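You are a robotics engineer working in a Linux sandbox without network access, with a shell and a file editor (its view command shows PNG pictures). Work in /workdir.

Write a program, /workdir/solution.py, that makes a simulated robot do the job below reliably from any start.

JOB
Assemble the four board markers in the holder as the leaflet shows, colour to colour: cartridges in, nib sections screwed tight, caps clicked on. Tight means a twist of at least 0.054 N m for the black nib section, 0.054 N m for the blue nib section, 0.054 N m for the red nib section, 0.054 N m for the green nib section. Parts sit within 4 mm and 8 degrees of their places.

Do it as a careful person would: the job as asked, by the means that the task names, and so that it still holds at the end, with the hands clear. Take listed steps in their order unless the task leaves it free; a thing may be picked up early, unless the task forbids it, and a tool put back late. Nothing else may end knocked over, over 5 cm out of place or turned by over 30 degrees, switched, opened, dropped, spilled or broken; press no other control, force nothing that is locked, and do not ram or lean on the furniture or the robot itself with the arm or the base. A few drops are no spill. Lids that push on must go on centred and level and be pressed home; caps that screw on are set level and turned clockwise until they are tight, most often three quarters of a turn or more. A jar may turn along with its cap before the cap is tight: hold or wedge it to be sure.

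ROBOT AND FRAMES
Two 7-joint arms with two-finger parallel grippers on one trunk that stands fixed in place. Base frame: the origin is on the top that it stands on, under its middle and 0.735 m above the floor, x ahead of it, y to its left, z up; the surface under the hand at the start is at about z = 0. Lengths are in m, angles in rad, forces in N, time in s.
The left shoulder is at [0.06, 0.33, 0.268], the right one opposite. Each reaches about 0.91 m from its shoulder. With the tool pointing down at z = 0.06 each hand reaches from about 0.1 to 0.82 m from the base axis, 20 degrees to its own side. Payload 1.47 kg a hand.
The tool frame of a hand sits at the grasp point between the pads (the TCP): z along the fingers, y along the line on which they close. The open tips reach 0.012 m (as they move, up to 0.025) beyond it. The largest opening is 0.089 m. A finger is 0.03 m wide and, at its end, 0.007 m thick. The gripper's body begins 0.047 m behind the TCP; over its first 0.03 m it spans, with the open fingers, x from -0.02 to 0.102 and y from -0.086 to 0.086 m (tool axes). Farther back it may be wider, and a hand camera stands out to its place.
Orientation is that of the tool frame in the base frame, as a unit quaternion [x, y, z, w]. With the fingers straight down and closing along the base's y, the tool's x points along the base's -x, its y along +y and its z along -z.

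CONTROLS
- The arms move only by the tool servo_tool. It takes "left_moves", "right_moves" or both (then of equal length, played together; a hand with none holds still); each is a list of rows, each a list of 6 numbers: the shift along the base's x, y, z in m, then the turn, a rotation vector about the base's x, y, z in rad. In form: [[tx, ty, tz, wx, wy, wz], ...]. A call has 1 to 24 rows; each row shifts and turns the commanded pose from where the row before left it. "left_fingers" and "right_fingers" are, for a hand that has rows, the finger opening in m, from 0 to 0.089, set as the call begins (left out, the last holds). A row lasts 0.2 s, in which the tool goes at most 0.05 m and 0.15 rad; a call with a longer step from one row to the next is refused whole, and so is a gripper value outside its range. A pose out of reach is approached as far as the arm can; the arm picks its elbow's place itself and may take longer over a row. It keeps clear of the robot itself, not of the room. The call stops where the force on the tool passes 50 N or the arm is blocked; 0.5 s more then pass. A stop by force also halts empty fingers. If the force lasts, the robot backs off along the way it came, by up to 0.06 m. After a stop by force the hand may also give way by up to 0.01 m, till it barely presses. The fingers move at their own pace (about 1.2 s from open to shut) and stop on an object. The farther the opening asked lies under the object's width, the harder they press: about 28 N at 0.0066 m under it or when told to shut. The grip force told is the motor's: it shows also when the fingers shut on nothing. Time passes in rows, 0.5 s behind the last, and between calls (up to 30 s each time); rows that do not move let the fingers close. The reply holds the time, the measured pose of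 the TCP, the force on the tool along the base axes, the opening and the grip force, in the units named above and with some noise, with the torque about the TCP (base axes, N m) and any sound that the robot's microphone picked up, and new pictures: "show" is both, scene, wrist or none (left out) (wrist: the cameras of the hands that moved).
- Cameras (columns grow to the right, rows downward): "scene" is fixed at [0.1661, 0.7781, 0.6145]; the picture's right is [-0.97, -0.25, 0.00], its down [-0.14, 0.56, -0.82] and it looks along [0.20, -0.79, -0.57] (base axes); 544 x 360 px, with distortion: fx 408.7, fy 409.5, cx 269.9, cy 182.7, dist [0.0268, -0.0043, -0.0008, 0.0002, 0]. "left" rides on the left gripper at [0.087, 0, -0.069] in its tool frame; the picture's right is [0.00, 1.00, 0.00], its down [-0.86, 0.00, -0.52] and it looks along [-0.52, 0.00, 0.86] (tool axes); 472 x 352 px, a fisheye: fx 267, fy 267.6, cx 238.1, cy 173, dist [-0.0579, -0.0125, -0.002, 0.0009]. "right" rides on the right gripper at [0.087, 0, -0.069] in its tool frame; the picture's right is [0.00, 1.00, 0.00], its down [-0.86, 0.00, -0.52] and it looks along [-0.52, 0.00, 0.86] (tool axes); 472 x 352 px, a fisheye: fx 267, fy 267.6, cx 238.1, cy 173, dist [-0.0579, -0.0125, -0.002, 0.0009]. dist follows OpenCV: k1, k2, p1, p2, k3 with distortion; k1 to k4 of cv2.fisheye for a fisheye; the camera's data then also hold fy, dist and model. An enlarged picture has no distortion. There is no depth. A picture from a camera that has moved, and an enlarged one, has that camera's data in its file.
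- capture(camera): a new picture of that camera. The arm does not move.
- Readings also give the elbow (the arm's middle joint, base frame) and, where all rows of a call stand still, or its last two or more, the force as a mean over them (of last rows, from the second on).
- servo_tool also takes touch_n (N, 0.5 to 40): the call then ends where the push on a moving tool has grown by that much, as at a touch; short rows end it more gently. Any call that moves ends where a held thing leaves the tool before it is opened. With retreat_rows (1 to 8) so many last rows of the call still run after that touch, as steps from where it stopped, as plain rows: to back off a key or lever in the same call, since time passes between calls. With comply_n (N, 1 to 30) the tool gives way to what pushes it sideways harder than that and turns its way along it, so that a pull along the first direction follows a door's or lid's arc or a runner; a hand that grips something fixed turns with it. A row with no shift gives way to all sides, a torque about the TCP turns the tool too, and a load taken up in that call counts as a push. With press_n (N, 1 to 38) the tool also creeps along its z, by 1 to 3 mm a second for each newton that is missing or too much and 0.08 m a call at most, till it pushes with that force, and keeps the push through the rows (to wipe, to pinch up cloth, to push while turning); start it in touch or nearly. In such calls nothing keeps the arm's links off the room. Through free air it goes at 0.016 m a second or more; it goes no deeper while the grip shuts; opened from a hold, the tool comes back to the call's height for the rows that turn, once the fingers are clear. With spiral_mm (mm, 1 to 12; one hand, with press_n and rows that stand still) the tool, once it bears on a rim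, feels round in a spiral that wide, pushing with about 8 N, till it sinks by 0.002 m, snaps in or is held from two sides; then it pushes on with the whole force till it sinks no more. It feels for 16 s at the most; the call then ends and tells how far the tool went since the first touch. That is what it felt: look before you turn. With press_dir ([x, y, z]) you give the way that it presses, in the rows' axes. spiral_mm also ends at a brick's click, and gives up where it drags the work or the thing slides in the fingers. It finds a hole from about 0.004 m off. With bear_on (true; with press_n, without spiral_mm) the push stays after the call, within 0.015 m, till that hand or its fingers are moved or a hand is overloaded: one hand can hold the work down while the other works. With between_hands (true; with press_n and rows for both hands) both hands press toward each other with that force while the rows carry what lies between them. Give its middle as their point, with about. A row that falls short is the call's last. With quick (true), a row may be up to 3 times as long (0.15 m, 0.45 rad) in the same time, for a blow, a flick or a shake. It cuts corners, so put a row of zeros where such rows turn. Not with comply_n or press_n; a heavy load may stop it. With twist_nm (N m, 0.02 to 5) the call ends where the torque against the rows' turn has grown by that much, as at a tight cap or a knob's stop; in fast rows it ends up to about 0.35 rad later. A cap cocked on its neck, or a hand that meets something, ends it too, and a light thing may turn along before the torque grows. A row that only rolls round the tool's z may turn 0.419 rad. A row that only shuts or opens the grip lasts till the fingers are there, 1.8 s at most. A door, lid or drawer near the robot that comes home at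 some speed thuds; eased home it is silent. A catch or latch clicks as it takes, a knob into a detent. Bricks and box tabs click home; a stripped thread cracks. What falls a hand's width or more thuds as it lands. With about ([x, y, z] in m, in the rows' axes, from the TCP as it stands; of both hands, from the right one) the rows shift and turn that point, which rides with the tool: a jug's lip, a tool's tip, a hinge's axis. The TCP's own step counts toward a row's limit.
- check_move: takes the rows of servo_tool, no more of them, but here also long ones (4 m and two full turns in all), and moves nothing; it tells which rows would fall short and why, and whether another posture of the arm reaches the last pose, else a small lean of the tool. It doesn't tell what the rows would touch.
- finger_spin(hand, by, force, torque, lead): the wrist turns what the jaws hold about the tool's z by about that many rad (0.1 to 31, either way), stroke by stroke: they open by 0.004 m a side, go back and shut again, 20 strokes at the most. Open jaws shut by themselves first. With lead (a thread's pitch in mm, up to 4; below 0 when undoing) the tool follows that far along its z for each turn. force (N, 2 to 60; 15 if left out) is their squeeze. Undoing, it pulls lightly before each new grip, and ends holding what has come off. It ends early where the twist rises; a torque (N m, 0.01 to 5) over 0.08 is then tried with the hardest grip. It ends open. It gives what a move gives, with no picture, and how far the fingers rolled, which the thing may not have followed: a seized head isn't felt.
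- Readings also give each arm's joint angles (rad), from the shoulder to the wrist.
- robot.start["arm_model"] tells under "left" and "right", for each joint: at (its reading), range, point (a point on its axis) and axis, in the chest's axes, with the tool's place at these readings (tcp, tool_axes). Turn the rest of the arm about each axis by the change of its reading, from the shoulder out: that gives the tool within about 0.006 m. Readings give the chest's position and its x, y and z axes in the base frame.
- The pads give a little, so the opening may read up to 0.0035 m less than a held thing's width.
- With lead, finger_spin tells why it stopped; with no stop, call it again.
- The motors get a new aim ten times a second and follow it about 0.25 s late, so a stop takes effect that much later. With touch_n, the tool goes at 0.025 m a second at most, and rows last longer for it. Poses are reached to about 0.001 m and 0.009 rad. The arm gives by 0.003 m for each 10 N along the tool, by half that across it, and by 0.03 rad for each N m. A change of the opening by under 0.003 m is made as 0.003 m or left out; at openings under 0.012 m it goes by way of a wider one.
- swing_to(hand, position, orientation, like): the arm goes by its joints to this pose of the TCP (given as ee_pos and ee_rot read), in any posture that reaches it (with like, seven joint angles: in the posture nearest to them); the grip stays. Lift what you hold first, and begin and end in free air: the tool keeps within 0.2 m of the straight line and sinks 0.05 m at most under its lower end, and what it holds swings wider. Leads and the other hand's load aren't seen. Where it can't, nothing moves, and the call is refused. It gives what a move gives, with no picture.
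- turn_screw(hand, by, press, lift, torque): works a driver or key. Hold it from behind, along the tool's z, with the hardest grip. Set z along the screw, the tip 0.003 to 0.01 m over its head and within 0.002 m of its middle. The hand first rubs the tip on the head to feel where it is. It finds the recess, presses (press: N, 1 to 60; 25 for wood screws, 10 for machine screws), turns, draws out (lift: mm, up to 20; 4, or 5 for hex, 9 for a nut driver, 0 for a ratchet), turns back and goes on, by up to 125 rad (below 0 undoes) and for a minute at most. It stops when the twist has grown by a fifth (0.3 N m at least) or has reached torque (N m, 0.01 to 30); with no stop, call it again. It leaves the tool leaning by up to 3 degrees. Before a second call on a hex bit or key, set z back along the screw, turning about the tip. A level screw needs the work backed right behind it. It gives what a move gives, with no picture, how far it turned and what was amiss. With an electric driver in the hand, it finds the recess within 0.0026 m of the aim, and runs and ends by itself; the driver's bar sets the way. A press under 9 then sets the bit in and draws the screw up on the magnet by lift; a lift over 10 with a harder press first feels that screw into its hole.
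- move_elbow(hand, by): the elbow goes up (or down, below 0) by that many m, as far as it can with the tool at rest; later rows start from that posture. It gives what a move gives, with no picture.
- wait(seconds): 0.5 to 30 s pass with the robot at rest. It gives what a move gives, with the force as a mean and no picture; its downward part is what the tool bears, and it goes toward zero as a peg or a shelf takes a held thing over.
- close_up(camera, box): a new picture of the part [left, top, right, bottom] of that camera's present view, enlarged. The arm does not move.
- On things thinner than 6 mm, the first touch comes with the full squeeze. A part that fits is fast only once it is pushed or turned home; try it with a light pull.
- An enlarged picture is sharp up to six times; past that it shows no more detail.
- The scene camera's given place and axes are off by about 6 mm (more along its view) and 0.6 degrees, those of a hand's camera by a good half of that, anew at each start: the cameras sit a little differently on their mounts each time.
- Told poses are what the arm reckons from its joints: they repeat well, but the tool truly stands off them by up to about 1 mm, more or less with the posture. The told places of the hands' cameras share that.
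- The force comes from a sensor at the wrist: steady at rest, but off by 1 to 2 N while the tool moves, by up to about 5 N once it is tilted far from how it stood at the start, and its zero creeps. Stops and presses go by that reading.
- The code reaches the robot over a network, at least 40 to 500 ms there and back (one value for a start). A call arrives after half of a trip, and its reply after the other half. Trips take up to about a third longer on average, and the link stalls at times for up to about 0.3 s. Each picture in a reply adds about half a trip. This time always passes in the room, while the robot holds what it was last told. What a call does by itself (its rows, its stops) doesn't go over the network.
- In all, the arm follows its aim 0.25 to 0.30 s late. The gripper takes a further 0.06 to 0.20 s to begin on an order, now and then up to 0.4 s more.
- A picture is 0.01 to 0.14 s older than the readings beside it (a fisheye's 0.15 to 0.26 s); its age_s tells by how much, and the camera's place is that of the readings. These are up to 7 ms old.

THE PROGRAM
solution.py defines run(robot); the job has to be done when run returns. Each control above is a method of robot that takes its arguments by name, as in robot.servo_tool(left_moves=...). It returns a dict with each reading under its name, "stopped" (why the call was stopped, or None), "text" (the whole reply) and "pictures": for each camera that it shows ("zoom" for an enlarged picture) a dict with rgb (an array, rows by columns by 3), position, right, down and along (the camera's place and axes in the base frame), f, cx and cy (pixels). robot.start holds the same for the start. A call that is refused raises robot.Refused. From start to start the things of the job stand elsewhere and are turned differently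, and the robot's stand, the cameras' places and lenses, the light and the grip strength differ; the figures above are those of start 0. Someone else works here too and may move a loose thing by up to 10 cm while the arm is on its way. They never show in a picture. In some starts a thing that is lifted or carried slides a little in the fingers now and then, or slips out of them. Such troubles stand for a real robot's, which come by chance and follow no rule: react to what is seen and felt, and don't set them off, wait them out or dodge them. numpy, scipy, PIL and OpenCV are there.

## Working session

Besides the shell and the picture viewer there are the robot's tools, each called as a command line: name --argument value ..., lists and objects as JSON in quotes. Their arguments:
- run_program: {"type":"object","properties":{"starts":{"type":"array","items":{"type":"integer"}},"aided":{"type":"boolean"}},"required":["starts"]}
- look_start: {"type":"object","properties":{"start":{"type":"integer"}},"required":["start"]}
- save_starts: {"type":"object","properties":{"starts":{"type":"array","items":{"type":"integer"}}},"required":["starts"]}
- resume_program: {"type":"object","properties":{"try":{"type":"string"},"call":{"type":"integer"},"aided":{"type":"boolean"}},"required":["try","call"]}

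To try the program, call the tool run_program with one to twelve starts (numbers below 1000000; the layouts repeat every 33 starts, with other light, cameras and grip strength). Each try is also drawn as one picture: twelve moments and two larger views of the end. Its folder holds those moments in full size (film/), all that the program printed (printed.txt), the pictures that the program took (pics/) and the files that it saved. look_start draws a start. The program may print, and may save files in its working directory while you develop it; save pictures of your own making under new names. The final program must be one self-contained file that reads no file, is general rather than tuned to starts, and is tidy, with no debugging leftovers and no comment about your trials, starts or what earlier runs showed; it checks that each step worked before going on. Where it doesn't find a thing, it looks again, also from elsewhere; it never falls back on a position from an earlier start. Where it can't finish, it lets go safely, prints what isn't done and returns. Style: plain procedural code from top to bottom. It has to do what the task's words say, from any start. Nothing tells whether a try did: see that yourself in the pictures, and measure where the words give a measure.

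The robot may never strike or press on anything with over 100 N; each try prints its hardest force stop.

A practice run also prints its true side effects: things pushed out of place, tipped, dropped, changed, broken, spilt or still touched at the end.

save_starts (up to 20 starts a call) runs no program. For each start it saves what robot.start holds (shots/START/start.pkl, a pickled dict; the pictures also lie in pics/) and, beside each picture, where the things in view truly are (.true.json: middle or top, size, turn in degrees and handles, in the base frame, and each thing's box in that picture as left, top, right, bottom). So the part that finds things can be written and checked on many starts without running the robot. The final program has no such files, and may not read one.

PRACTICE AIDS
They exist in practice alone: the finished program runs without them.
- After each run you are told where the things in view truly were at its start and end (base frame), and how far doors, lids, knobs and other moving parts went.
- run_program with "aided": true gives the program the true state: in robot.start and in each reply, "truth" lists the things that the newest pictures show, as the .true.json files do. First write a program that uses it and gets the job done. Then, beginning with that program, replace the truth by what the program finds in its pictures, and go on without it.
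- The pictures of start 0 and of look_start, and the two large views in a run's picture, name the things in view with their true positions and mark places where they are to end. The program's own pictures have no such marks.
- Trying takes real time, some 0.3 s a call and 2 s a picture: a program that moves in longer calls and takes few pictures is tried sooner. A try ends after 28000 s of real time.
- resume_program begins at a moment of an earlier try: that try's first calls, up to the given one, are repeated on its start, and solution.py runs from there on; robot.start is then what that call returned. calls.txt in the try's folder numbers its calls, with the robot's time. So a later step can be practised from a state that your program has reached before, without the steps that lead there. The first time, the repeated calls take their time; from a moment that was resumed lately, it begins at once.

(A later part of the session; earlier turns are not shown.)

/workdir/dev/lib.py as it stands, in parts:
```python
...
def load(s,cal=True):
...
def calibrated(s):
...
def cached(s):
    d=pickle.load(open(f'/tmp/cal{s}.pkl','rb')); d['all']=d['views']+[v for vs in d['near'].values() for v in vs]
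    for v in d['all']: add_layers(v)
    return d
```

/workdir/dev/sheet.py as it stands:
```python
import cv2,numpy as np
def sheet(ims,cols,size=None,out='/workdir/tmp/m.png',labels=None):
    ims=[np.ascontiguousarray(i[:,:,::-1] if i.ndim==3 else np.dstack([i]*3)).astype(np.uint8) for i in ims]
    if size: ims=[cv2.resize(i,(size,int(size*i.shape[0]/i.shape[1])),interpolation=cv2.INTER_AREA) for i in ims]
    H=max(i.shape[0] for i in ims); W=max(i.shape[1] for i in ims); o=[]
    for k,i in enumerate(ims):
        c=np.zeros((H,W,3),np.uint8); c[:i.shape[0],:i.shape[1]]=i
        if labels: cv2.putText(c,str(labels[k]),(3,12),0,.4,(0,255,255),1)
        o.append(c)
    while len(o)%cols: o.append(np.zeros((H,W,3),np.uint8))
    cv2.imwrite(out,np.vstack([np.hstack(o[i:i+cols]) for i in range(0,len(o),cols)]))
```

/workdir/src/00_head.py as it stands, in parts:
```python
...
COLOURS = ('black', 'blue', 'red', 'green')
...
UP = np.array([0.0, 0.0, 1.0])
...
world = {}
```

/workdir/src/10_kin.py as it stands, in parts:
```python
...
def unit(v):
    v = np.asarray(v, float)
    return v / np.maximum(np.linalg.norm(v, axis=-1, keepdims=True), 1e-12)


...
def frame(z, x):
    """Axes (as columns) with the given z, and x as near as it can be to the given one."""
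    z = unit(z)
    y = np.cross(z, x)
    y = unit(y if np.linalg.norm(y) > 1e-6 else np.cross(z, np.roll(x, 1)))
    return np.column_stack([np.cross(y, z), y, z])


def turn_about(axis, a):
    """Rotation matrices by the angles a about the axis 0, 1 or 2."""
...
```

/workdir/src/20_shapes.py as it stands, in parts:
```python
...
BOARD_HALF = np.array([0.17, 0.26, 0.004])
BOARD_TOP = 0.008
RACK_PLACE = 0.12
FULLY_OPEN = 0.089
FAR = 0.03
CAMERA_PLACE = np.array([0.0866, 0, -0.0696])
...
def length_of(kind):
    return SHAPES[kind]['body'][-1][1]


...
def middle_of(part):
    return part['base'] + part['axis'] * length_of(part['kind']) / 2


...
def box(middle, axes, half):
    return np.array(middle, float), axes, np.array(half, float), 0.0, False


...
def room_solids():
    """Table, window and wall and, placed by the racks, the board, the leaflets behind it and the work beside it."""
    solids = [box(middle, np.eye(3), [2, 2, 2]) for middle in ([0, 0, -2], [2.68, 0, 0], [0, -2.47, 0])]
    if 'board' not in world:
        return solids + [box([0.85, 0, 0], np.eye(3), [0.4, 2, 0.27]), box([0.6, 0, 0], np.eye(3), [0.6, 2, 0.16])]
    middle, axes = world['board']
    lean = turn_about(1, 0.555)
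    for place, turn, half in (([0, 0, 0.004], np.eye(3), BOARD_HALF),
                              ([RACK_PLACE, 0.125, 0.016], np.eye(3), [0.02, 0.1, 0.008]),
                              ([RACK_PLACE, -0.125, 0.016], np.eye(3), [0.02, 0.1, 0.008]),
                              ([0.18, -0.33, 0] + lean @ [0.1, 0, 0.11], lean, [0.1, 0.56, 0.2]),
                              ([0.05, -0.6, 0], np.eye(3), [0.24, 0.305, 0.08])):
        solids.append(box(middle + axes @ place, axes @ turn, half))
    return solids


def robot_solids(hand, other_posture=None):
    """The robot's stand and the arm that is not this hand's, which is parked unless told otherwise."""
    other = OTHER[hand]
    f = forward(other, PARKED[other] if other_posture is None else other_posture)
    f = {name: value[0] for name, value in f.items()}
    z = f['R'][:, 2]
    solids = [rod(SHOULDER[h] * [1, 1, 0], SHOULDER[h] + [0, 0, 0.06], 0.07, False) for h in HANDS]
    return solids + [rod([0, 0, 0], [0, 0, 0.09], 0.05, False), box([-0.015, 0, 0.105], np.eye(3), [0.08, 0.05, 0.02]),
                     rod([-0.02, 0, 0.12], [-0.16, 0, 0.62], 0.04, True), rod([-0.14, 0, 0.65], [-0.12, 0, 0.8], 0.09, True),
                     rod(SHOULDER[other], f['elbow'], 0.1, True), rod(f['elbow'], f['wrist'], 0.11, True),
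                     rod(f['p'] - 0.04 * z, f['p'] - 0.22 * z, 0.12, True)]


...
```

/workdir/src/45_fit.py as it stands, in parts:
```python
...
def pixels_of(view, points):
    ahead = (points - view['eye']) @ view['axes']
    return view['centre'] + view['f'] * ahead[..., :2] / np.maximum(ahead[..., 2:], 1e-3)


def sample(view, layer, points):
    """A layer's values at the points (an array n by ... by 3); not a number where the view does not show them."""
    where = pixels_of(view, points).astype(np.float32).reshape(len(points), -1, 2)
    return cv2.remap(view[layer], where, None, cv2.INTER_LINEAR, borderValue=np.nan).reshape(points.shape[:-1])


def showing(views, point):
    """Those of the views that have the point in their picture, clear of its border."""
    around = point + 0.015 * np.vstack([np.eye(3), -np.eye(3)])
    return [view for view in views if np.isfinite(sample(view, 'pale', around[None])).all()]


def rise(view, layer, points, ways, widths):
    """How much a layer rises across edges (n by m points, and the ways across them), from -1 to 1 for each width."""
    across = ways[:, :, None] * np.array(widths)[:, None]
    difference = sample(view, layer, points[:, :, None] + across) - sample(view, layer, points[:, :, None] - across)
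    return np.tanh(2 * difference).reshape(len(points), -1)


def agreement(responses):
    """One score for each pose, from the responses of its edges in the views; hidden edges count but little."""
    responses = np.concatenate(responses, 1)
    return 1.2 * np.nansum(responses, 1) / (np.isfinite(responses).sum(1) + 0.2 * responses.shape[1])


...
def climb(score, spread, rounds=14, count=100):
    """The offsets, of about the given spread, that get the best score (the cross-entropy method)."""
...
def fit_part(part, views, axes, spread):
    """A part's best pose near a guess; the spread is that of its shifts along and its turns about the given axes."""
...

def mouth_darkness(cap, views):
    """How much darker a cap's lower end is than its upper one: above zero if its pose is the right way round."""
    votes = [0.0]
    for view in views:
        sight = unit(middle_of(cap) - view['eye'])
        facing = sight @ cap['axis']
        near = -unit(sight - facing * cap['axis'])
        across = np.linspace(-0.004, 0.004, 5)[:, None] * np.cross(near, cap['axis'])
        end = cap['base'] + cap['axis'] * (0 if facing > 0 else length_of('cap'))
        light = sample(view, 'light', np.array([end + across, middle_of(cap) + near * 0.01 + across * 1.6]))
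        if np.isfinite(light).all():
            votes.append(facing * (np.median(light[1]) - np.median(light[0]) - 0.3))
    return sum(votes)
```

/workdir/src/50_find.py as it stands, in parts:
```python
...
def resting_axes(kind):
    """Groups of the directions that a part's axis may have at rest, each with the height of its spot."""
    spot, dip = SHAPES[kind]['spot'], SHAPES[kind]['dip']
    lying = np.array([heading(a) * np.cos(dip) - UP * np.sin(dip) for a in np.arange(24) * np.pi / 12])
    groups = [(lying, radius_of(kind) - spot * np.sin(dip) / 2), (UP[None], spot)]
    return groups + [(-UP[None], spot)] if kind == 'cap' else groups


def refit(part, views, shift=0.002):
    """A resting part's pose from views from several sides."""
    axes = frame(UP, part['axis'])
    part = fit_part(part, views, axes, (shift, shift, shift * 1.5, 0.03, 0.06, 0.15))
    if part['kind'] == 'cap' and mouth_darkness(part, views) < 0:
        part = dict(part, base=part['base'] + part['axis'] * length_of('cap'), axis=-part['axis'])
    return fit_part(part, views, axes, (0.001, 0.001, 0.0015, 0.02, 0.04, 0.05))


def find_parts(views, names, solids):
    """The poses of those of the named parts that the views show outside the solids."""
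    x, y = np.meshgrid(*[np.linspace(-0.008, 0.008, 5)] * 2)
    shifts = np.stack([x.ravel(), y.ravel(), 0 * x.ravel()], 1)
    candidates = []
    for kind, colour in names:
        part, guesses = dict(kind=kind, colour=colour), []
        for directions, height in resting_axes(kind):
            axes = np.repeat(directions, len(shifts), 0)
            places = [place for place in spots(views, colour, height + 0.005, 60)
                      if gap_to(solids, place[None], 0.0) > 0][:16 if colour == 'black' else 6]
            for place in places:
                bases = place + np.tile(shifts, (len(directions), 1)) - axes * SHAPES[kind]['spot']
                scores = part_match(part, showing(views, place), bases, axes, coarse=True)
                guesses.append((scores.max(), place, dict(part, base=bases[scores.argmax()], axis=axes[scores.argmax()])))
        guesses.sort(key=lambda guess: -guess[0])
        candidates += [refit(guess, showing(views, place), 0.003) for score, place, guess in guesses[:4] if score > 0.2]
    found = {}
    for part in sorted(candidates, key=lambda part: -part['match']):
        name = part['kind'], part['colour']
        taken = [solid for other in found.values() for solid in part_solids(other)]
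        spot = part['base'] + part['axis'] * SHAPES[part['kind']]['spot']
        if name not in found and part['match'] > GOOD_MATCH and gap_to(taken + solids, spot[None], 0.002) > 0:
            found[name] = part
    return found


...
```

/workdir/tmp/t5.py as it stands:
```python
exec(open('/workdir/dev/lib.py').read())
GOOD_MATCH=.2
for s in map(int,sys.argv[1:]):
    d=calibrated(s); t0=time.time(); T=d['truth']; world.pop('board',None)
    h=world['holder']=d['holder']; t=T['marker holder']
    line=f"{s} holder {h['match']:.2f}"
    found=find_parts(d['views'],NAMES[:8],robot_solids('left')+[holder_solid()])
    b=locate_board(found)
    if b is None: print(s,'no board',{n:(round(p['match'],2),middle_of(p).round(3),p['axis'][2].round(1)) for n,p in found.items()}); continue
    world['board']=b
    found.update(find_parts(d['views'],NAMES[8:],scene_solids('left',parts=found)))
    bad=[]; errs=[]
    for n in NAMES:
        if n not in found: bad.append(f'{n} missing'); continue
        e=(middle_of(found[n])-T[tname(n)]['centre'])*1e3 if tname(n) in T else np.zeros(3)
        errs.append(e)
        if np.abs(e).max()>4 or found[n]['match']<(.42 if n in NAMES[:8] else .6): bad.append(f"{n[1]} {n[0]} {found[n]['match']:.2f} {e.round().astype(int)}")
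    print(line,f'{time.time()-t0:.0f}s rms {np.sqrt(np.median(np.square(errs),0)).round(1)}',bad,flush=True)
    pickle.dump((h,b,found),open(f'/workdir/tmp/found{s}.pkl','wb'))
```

```bash
cd /workdir; python3 - <<'E'
def sub(f,a,b):
    s=open(f).read(); assert a in s,(f,a); open(f,'w').write(s.replace(a,b))
s=open('src/45_fit.py').read()
s=s[:s.index('def mouth_darkness')]+'''def right_way_round(cap, views):
    """Above zero if the views show the cap's lower end to be the wider one and hollow, below zero if its upper end."""
    votes = []
    for view in views:
        sight = unit(middle_of(cap) - view['eye'])
        facing = sight @ cap['axis']
        near = -unit(sight - facing * cap['axis'])
        side = np.cross(near, cap['axis'])
        places, radii = np.array([0.002, 0.004, 0.006, 0.032, 0.034, 0.036]), np.linspace(0.008, 0.013, 26)
        across = cap['base'] + places[:, None, None, None] * cap['axis'] + np.outer([1, -1], radii)[:, :, None] * side
        falls = np.maximum(-np.diff(sample(view, cap['colour'], across), axis=2), 0) ** 2
        widths = ((falls * radii[1:]).sum(2) / (falls.sum(2) + 1e-9)).sum(1)
        taper = np.median(widths[:3]) - np.median(widths[3:])
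        votes.append(np.clip(taper / 0.0012, -1, 1) if abs(taper) < 0.003 else 0)
        a = np.linspace(-1.1, 1.1, 9)[:, None]
        end = cap['base'] + cap['axis'] * (0 if facing > 0 else length_of('cap')) + near * 0.0035
        light = sample(view, 'light', np.array([end + a * 0.003 * side,
                                                middle_of(cap) + 0.0104 * (np.cos(a) * near + np.sin(a) * side)]))
        votes.append(4 * facing * np.clip(np.percentile(light[1], 25) - np.median(light[0]) - 0.5, -0.5, 0.5))
    return np.nansum(votes)
'''
open('src/45_fit.py','w').write(s)
s=open('src/50_find.py').read()
a=s.index('def refit'); b=s.index('def find_parts')
s=s[:a]+'''def turned_round(part):
    """A lying part's pose with its ends swapped."""
    axis = part['axis'] * [-1, -1, 1 if part['kind'] == 'nib' else -1]
    return dict(part, axis=axis, base=part['base'] + (part['axis'] - axis) * 0.019)


def refit(part, views, shift=0.002):
    """A resting part's pose from views from several sides."""
    axes = frame(UP, part['axis'])
    lying = abs(part['axis'][2]) < 0.7
    guesses = [part, turned_round(part)] if lying and part['kind'] == 'nib' else [part]
    spread = (shift, shift, shift, 0.02, 0.06, 0.15) if lying else (shift, shift, 0.002, 0.01, 0.01, 0)
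    part = max((fit_part(guess, views, axes, spread) for guess in guesses), key=lambda fit: fit['match'])
    if part['kind'] == 'cap' and right_way_round(part, views) < 0:
        part = turned_round(part)
    return fit_part(part, views, axes, np.array(spread) / 2)


'''+s[b:]
s=s.replace("(UP[None], spot)]","(UP[None], spot + 0.003)]")
s+='''

def locate_leaflet(views):
    """The foot and axes of the leaflet, by the grey panel on it; if that isn't seen, a pose that keeps well off it."""
    middle, axes = world['board']
    foot, lean = middle + axes[:, 0] * 0.171, turn_about(1, LEAFLET_LEAN)
    edges = [([0, y, u], [0, 0, way]) for y in np.linspace(-0.19, -0.06, 12) for u, way in ((0.049, -1), (0.091, 1))]
    edges += [([0, y, u], [0, way, 0]) for u in np.linspace(0.052, 0.088, 8) for y, way in ((-0.195, -1), (-0.057, 1))]
    points, ways = np.moveaxis(np.array(edges), 1, 0) @ (axes @ lean).T
    near = showing(views, foot + points.mean(0)) or views

    def score(offsets, widths=(0.001, 0.003)):
        moved = foot + offsets[:, None, :2] @ axes.T[:2] + points + offsets[:, None, 2:] * np.cross(UP, points)
        return agreement([rise(view, 'pale', moved, ways[None], widths) for view in near])

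    grid = np.array(list(itertools.product(np.arange(-0.05, 0.07, 0.005), np.arange(-0.07, 0.07, 0.005), [0])))
    rough = grid[np.argmax(score(grid, (0.004,)))]
    offset = rough + climb(lambda offsets: score(rough + offsets), np.array([0.003, 0.003, 0.02]))
    if score(offset[None])[0] < 0.3:
        return foot - axes[:, 0] * 0.03, axes
    return foot + axes[:, :2] @ offset[:2], turn_about(2, offset[2]) @ axes
'''
open('src/50_find.py','w').write(s)
s=open('src/20_shapes.py').read()
a=s.index("    middle, axes = world['board']"); b=s.index('def robot_solids')
s=s[:a]+'''    middle, axes = world['board']
    lean = turn_about(1, LEAFLET_LEAN)
    for place, turn, half in (([0, 0, 0.004], np.eye(3), BOARD_HALF),
                              ([RACK_PLACE, 0.125, 0.016], np.eye(3), RACK_HALF),
                              ([RACK_PLACE, -0.125, 0.016], np.eye(3), RACK_HALF),
                              ([0.14, -0.62, 0] + lean @ [0.1, 0, 0.11], lean, [0.1, 0.29, 0.2]),
                              ([0.05, -0.6, 0], np.eye(3), [0.24, 0.305, 0.08])):
        solids.append(box(middle + axes @ place, axes @ turn, half))
    foot, axes = world['leaflet']
    return solids + [box(foot + axes @ lean @ [0.098, 0, 0.11], axes @ lean, [0.1, 0.213, 0.2])]


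'''+s[b:]
s=s.replace("RACK_PLACE = 0.12","RACK_PLACE = 0.12\nRACK_HALF = np.array([0.017, 0.095, 0.008])\nLEAFLET_LEAN = 0.53")
open('src/20_shapes.py','w').write(s)
sub('tmp/t5.py',"d=calibrated(s);","d=cached(s);")
sub('tmp/t5.py',"    world['board']=b\n","    world['board']=b; L=world['leaflet']=locate_leaflet(d['views']); line+=f' leaflet {((L[0]-b[0])*1e3).round()[:2]} {L[1][1,0]:.2f}'\n")
sub('tmp/t5.py',"(h,b,found)","(h,b,L,found)")
sub('tmp/t5.py',"    print(line,","    print(line,'caps',[round(float(right_way_round(found['cap',c],showing(d['views'],middle_of(found['cap',c])))),1) for c in COLOURS],")
E
(python3 tmp/t5.py 1 4 6 7 2 3 5 9 13 14 18 > tmp/o1 2>&1 & python3 tmp/t5.py 8 10 11 12 19 23 24 25 26 30 31 > tmp/o2 2>&1; wait); cat tmp/o1 tmp/o2
cat > tmp/t6.py <<'E'
exec(open('/workdir/dev/lib.py').read())
import warnings; warnings.simplefilter('ignore')
d=cached(7); h,b,L,F=pickle.load(open(f'/workdir/tmp/found7.pkl','rb'))
Y,X=np.meshgrid(np.arange(.28,-.28,-.0004),np.arange(.16,.08,-.0004)); ims=[]
for z in (.024,.008):
    P=np.stack([X,Y,X*0+z],-1)@b[1].T+b[0]
    im=np.nan_to_num(np.nanmedian([cv2.remap(v['rgb'].astype('float32'),pixels_of(v,P).astype('float32'),None,cv2.INTER_LINEAR,borderValue=(np.nan,)*3) for v in d['all']],0)).astype('uint8')
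    for y in (.125,-.125): cv2.rectangle(im,(round((.28-y-.095)/.0004),round((.04-.017)/.0004)),(round((.28-y+.095)/.0004),round((.04+.017)/.0004)),(255,255,0))
    ims.append(im)
sheet(ims[:1],1)
E
python3 tmp/t6.py
```

```text
1 holder 0.88 leaflet [171.   0.] 0.00 caps [-0.1, 7.9, 7.1, 6.4] 23s rms [0.3 0.2 0.3] ['black cap 0.54 [-2 -1  0]']
4 holder 0.91 leaflet [171.   0.] 0.00 caps [3.8, 7.7, 3.8, 3.0] 21s rms [0.4 0.3 0.6] []
6 holder 0.91 leaflet [171.   1.] 0.00 caps [3.8, 2.2, 10.2, 3.6] 21s rms [0.3 0.3 0.5] []
7 holder 0.91 leaflet [172.  -0.] -0.01 caps [7.3, 3.6, 7.4, 7.0] 23s rms [0.2 0.5 0.3] []
2 holder 0.67 leaflet [171.   1.] -0.01 caps [-0.1, -0.2, 1.8, 4.4] 19s rms [0.7 1.3 1.4] ['black cap 0.49 [1 2 4]', 'red cap 0.74 [-2  3  5]']
3 no board {('cartridge', 'red'): (np.float64(0.66), array([0.487, 0.065, 0.06 ]), np.float64(1.0)), ('barrel', 'red'): (np.float64(0.59), array([0.487, 0.165, 0.054]), np.float64(1.0)), ('cartridge', 'black'): (np.float64(0.59), array([0.487, 0.015, 0.06 ]), np.float64(1.0)), ('barrel', 'blue'): (np.float64(0.58), array([0.487, 0.315, 0.055]), np.float64(1.0)), ('cartridge', 'blue'): (np.float64(0.57), array([ 0.486, -0.085,  0.059]), np.float64(1.0)), ('barrel', 'black'): (np.float64(0.54), array([0.487, 0.215, 0.055]), np.float64(1.0)), ('cartridge', 'green'): (np.float64(0.54), array([ 0.486, -0.035,  0.059]), np.float64(1.0)), ('barrel', 'green'): (np.float64(0.34), array([0.225, 0.035, 0.019]), np.float64(0.0))}
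5 holder 0.87 leaflet [170.   0.] 0.00 caps [6.2, 5.0, 3.5, 8.8] 20s rms [0.4 0.4 0.6] []
9 holder 0.85 leaflet [171.  -0.] -0.00 caps [6.3, 11.8, 10.5, 1.5] 21s rms [0.4 0.4 0.5] []
13 holder 0.87 leaflet [170.   0.] 0.00 caps [3.2, 11.9, 4.2, 3.0] 20s rms [0.2 0.6 0.3] ['black nib 0.54 [-1  0  1]']
14 holder 0.88 leaflet [171.   0.] 0.00 caps [5.0, 4.3, 4.7, 8.9] 23s rms [0.3 0.4 0.5] []
18 holder 0.85 leaflet [171.  -0.] -0.00 caps [4.5, 7.4, 4.6, 7.4] 22s rms [0.2 0.2 0.7] []
8 holder 0.91 leaflet [174.  25.] 0.00 caps [5.7, 8.0, 9.2, 6.2] 23s rms [0.5 0.4 0.4] []
10 holder 0.86 leaflet [170.  -1.] -0.00 caps [9.9, 4.4, 2.2, 4.2] 18s rms [0.4 0.2 0.4] ['black nib 0.44 [-3  0 -5]', 'green nib 0.52 [-1  0 -2]']
11 holder 0.90 leaflet [171.  -0.] -0.00 caps [9.8, 5.1, 10.4, 4.2] 22s rms [0.1 0.2 0.4] []
12 holder 0.91 leaflet [171.   0.] 0.00 caps [6.7, 8.6, 5.5, 3.5] 23s rms [0.2 0.4 0.6] []
19 holder 0.88 leaflet [170.   0.] -0.00 caps [5.4, 3.0, 6.5, 0.8] 21s rms [0.6 0.3 0.4] []
23 holder 0.86 leaflet [201. -21.] -0.00 caps [5.4, 4.7, 4.3, 7.3] 20s rms [0.5 0.6 0.5] []
24 holder 0.86 leaflet [171.   1.] 0.00 caps [2.8, 2.7, 7.3, 6.1] 18s rms [0.3 0.6 0.5] []
25 holder 0.88 leaflet [171.  -0.] -0.00 caps [6.2, 7.7, 5.5, 5.1] 21s rms [0.3 0.5 1.1] ['blue barrel 0.40 [ 0  1 -1]']
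26 holder 0.86 leaflet [171.   0.] -0.00 caps [9.0, 4.8, 3.3, 10.6] 22s rms [0.3 0.8 0.5] ['green barrel 0.42 [0 1 1]']
30 holder 0.79 leaflet [171.  -0.] -0.00 caps [9.7, 3.5, 6.1, 2.0] 22s rms [0.3 0.5 0.6] []
31 holder 0.87 leaflet [189.   2.] 0.00 caps [3.4, 7.0, 10.2, 4.0] 24s rms [0.2 1.  0.5] []
```

View /workdir/tmp/m.png

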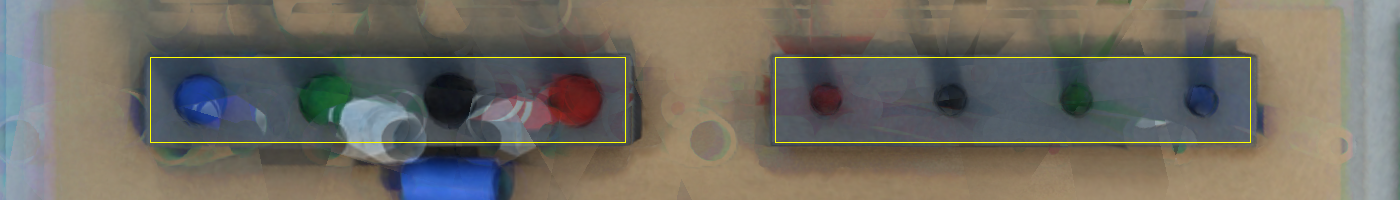

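```bash
cd /workdir
sed -i 's/RACK_HALF = np.array(\[0.017, 0.095, 0.008\])/RACK_HALF = np.array([0.018, 0.097, 0.008])/' src/20_shapes.py
for r in 024 025; do echo == $r; sed -n '/^def run/,$p' runs/${r}_start1/solution.py; cut -c1-170 runs/${r}_start1/printed.txt | head -44; done
```

```text
== 024
def run(robot):
    init(robot); h='left'
    p0=np.array([0.367,0.15,0.133]); tot=0
    for i in range(19):
        go(h,p0,w=0.026)
        rel(h,[0,0,0],rv=(0,0,0.7 if i==0 else 1.4),n=4)
        go(h,p0); grip(h,0.012)
        F=4 if i<2 else 10 if i<12 else 16 if i<16 else 22
        r=rel(h,[0,0,0],n=6,press_n=F); f=r['left_ft_force']; z0=pose(h)[0][2]
        y0=pose(h)[1]
        r=rel(h,[0,0,0],rv=(0,0,-1.4),n=10,press_n=F)
        a=Rot.from_matrix(pose(h)[1]@y0.T).as_rotvec()[2]; tot+=a
        T=truth(robot.capture(camera=h))
        b=T['black barrel']['yaw']; nb=T['black nib section']['yaw']
        print('%.2f'%tot,F,f,r['left_ft_force'],r['left_wrist_torque'][2],'z %.4f %.4f'%(z0,pose(h)[0][2]),b,(nb-b)%360,T['black barrel']['tilt'],T['black nib section']['foot_top_z'])
        p0[2]-=0.0003
        grip(h,0.026)
-1.40 4 [-0.3, 0.1, 4.1] [-0.2, -0.1, 3.6] 0.01 z 0.1328 0.1324 -88.0 353.0 0 [0.105, 0.151]
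-2.80 4 [0.0, -0.1, 2.8] [-0.8, 0.5, 5.1] 0.0 z 0.1321 0.1315 -91.0 276.0 0 [0.104, 0.15]
-4.20 10 [-0.8, 1.1, 9.4] [-1.5, 0.5, 10.9] 0.0 z 0.1323 0.1318 -95.0 200.0 2 [0.103, 0.15]
-5.60 10 [-1.0, 1.1, 9.2] [-0.7, -0.6, 10.1] -0.01 z 0.1325 0.1317 -99.0 123.0 2 [0.103, 0.149]
-7.00 10 [-0.8, 1.0, 9.2] [-1.1, -0.6, 10.6] -0.01 z 0.1310 0.1304 -104.0 48.0 2 [0.102, 0.149]
-8.40 10 [-1.1, 0.8, 9.6] [-0.8, -0.1, 10.7] 0.0 z 0.1316 0.1309 -107.0 331.0 1 [0.102, 0.149]
-9.80 10 [-0.9, 0.6, 9.5] [-1.3, -0.3, 10.4] 0.0 z 0.1310 0.1304 -110.0 253.0 2 [0.101, 0.148]
-11.19 10 [-0.9, 0.7, 9.6] [-0.8, 0.0, 8.5] 0.0 z 0.1305 0.1301 -113.0 176.0 2 [0.101, 0.148]
-12.59 10 [-1.6, 1.0, 9.9] [-1.4, -0.4, 9.3] 0.0 z 0.1309 0.1305 -116.0 99.0 1 [0.101, 0.147]
-13.98 10 [-1.0, 0.7, 9.8] [-1.5, 0.2, 11.0] 0.0 z 0.1299 0.1292 -119.0 22.0 1 [0.1, 0.147]
-15.38 10 [-0.9, 0.4, 10.1] [-1.0, -0.5, 9.6] 0.0 z 0.1301 0.1295 -123.0 306.0 1 [0.1, 0.146]
-16.77 10 [-2.9, 0.5, 9.9] [-2.2, -0.2, 11.2] -0.01 z 0.1291 0.1286 -127.0 230.0 2 [0.099, 0.146]
-18.17 16 [-1.2, 1.6, 15.0] [-2.4, -1.5, 16.1] -0.01 z 0.1294 0.1286 -132.0 153.0 3 [0.099, 0.146]
-19.57 16 [-1.9, 0.8, 15.0] [-2.4, -1.3, 16.1] 0.01 z 0.1284 0.1274 -141.0 82.0 3 [0.098, 0.145]
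-20.97 16 [-2.3, 0.4, 15.4] [-1.8, 0.0, 16.0] 0.03 z 0.1285 0.1278 156.0 69.0 3 [0.098, 0.145]
-22.37 16 [-2.2, 1.3, 16.4] [-2.7, 0.7, 16.5] 0.02 z 0.1283 0.1280 76.0 69.0 3 [0.098, 0.145]
-23.77 22 [-2.6, 1.4, 20.9] [-2.8, -0.6, 20.9] 0.02 z 0.1275 0.1247 9.0 68.0 3 [0.098, 0.145]
-25.16 22 [-2.2, 1.7, 20.7] [-4.9, 1.8, 23.8] 0.09 z 0.1265 0.1228 -52.0 69.0 3 [0.099, 0.145]
-26.56 22 [-2.2, 2.1, 22.1] [-3.4, 0.0, 20.7] 0.08 z 0.1272 0.1230 -111.0 69.0 3 [0.098, 0.146]
== 025
def run(robot):
    init(robot); h='left'
    p0=np.array([0.3675,0.15,0.1445]); tot=0
    go(h,p0,w=0.026)
    for F,tw in ((15,0.05),(15,0.07),(22,0.07),(22,0.1),(30,0.07),(30,0.1),(30,0.13),(37,0.1),(37,0.13),(37,0.16),(37,0.2)):
        go(h,p0,down(40),w=0.026)
        go(h,p0); grip(h,0.008)
        r=rel(h,[0,0,0],n=10,press_n=F); f=r['left_ft_force']; z0=pose(h)[0]; t0=r['left_wrist_torque'][2]
        T=truth(robot.capture(camera=h)); b0=T['black barrel']['yaw']
        y0=pose(h)[1]
        r=rel(h,[0,0,0],rv=(0,0,-1.0),n=14,press_n=F,twist_nm=tw)
        a=Rot.from_matrix(pose(h)[1]@y0.T).as_rotvec()[2]
        T=truth(robot.capture(camera=h))
        b=T['black barrel']['yaw']; nb=T['black nib section']['yaw']
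        print(F,tw,'turn %.0f'%np.degrees(a),'barrel',(b-b0+180)%360-180,'rel',(nb-b)%360,'tilt',T['black barrel']['tilt'],f,r['left_ft_force'],t0,r['left_wrist_torque'][2],z0,pose(h)[0],r['left_grip_width'],(r['stopped'] or '')[:60])
        grip(h,0.026)
15 0.05 turn -2 barrel 1.0 rel 69.0 tilt 2 [-0.5, 0.0, 14.4] [0.0, 0.2, 1.6] -0.01 -0.01 [0.3712 0.1484 0.1428] [0.3709 0.1481 0.143 ] 0.0164 stopped in row 3 (left hand)
15 0.07 turn -5 barrel -2.0 rel 69.0 tilt 2 [-0.8, 0.1, 15.9] [-0.8, 0.2, 1.8] -0.02 -0.02 [0.371  0.1482 0.1434] [0.3706 0.148  0.1434] 0.0164 stopped in row 3 (left han
22 0.07 turn -2 barrel -2.0 rel 69.0 tilt 2 [-1.4, 0.3, 21.8] [-0.7, 0.3, 2.7] -0.01 -0.01 [0.3718 0.1479 0.1418] [0.3712 0.1487 0.1424] 0.0164 stopped in row 3 (left han
22 0.1 turn -3 barrel -2.0 rel 69.0 tilt 2 [-1.3, 0.9, 21.7] [-1.0, 0.5, 2.7] -0.01 0.0 [0.3727 0.148  0.1419] [0.3724 0.1484 0.1423] 0.0164 stopped in row 3 (left hand):
30 0.07 turn -2 barrel -1.0 rel 69.0 tilt 3 [-2.6, -0.4, 30.9] [-1.8, 0.8, 3.8] -0.02 0.0 [0.3737 0.1463 0.1418] [0.3729 0.147  0.1426] 0.0164 stopped in row 2 (left hand
30 0.1 turn -4 barrel -4.0 rel 69.0 tilt 3 [-2.8, 1.4, 30.2] [-2.0, 0.8, 3.7] 0.0 -0.01 [0.373  0.1466 0.1416] [0.3723 0.1476 0.1425] 0.0164 stopped in row 3 (left hand):
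30 0.13 turn -29 barrel -26.0 rel 69.0 tilt 3 [-3.5, 0.7, 30.9] [-1.5, 0.8, 3.2] -0.01 -0.03 [0.3739 0.1464 0.1416] [0.3733 0.147  0.1422] 0.0164 stopped in row 9 (left h
37 0.1 turn -4 barrel -4.0 rel 69.0 tilt 3 [-4.4, 1.7, 37.0] [-2.4, 1.3, 4.5] -0.04 0.0 [0.3741 0.1466 0.1416] [0.3735 0.1467 0.1421] 0.0164 stopped in row 3 (left hand):
37 0.13 turn -14 barrel -12.0 rel 69.0 tilt 3 [-4.7, 1.8, 37.4] [-2.1, 1.3, 4.0] -0.01 -0.01 [0.374  0.1466 0.1416] [0.3735 0.1471 0.1423] 0.0164 stopped in row 5 (left h
37 0.16 turn -38 barrel -31.0 rel 69.0 tilt 3 [-4.8, 2.2, 37.7] [-1.7, 1.1, 3.9] -0.01 0.0 [0.3737 0.1472 0.1416] [0.3737 0.1485 0.1419] 0.0164 stopped in row 11 (left ha
37 0.2 turn -57 barrel -48.0 rel 69.0 tilt 5 [-4.3, 2.9, 37.0] [-3.3, 2.8, 36.0] 0.01 0.01 [0.3744 0.1463 0.1416] [0.3754 0.1461 0.1412] 0.0164 
```

```bash
cd /workdir; ls -la . src dev tmp | head -100
```

```text
.:
total 72
drwxr-xr-x  9 agent agent  4096 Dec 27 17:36 .
drwxr-xr-x 22 root  root   4096 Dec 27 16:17 ..
drwxr-xr-x  2 agent agent  4096 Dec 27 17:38 dev
drwxr-xr-x  2 agent agent  4096 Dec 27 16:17 pics
drwxr-xr-x 52 agent agent  4096 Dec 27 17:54 runs
drwxr-xr-x 35 agent agent  4096 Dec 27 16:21 shots
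-rw-r--r--  1 agent agent 26924 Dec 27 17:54 solution.py
drwxr-xr-x  2 agent agent  4096 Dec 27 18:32 src
drwxr-xr-x  3 agent agent  4096 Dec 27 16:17 start0
drwxr-xr-x  2 agent agent  4096 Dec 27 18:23 tmp

dev:
total 44
drwxr-xr-x 2 agent agent 4096 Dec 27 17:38 .
drwxr-xr-x 9 agent agent 4096 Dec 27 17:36 ..
-rwxr-xr-x 1 agent agent  354 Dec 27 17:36 build.sh
-rw-r--r-- 1 agent agent 1725 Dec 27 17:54 collect.py
-rw-r--r-- 1 agent agent 3272 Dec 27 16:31 kin.py
-rw-r--r-- 1 agent agent 2735 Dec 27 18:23 lib.py
-rw-r--r-- 1 agent agent  501 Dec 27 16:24 mont.py
-rw-r--r-- 1 agent agent  727 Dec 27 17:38 sheet.py
-rwxr-xr-x 1 agent agent   99 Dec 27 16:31 x.sh
-rw-r--r-- 1 agent agent 4123 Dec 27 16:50 xlib.py

src:
total 64
drwxr-xr-x 2 agent agent  4096 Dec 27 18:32 .
drwxr-xr-x 9 agent agent  4096 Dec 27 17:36 ..
-rw-r--r-- 1 agent agent   659 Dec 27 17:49 00_head.py
-rw-r--r-- 1 agent agent  5445 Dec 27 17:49 10_kin.py
-rw-r--r-- 1 agent agent  9684 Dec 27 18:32 20_shapes.py
-rw-r--r-- 1 agent agent  5892 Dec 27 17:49 30_motion.py
-rw-r--r-- 1 agent agent  3808 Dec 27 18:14 40_look.py
-rw-r--r-- 1 agent agent 11575 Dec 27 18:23 45_fit.py
-rw-r--r-- 1 agent agent  7003 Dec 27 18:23 50_find.py

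tmp:
total 3128
drwxr-xr-x 2 agent agent    4096 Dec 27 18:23 .
drwxr-xr-x 9 agent agent    4096 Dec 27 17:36 ..
-rw-r--r-- 1 agent agent 1016142 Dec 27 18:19 a.png
-rw-r--r-- 1 agent agent     632 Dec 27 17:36 a.py
-rw-r--r-- 1 agent agent   21700 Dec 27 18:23 cues.pkl
-rw-r--r-- 1 agent agent    1093 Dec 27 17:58 fing.pkl
-rw-r--r-- 1 agent agent    3259 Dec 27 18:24 found1.pkl
-rw-r--r-- 1 agent agent    3259 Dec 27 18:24 found10.pkl
-rw-r--r-- 1 agent agent    3280 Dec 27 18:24 found11.pkl
-rw-r--r-- 1 agent agent    3259 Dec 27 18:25 found12.pkl
-rw-r--r-- 1 agent agent    3259 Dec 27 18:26 found13.pkl
-rw-r--r-- 1 agent agent    3259 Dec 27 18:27 found14.pkl
-rw-r--r-- 1 agent agent    3259 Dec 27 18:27 found18.pkl
-rw-r--r-- 1 agent agent    3259 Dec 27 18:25 found19.pkl
-rw-r--r-- 1 agent agent    3259 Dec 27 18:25 found2.pkl
-rw-r--r-- 1 agent agent    3280 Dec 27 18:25 found23.pkl
-rw-r--r-- 1 agent agent    3259 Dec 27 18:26 found24.pkl
-rw-r--r-- 1 agent agent    3259 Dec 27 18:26 found25.pkl
-rw-r--r-- 1 agent agent    3259 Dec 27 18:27 found26.pkl
-rw-r--r-- 1 agent agent    3037 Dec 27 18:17 found3.pkl
-rw-r--r-- 1 agent agent    3259 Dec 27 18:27 found30.pkl
-rw-r--r-- 1 agent agent    3259 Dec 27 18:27 found31.pkl
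-rw-r--r-- 1 agent agent    3259 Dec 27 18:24 found4.pkl
-rw-r--r-- 1 agent agent    3259 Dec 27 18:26 found5.pkl
-rw-r--r-- 1 agent agent    3259 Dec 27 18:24 found6.pkl
-rw-r--r-- 1 agent agent    3259 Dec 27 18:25 found7.pkl
-rw-r--r-- 1 agent agent    3259 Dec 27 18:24 found8.pkl
-rw-r--r-- 1 agent agent    3259 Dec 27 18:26 found9.pkl
-rw-r--r-- 1 agent agent  136293 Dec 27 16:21 lay.png
-rw-r--r-- 1 agent agent     612 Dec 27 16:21 lay.py
-rw-r--r-- 1 agent agent    1914 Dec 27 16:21 lay2.py
-rw-r--r-- 1 agent agent  302377 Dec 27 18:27 m.png
-rw-r--r-- 1 agent agent   22808 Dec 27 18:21 mouth.npy
-rw-r--r-- 1 agent agent    1747 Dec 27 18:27 o1
-rw-r--r-- 1 agent agent    1122 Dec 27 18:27 o2
-rw-r--r-- 1 agent agent     965 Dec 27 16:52 ov.py
-rw-r--r-- 1 agent agent  736347 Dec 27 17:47 s1.png
-rw-r--r-- 1 agent agent  789668 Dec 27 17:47 s5.png
-rw-r--r-- 1 agent agent    2086 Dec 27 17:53 t.py
-rw-r--r-- 1 agent agent    1761 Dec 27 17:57 t2.py
-rw-r--r-- 1 agent agent    1919 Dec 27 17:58 t3.py
-rw-r--r-- 1 agent agent    1587 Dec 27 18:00 t4.py
-rw-r--r-- 1 agent agent    1402 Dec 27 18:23 t5.py
-rw-r--r-- 1 agent agent     693 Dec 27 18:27 t6.py
-rw-r--r-- 1 agent agent    1180 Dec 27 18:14 t7.py
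-rw-r--r-- 1 agent agent    2108 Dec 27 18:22 t8.py
-rw-r--r-- 1 agent agent    1546 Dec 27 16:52 tri.py
```

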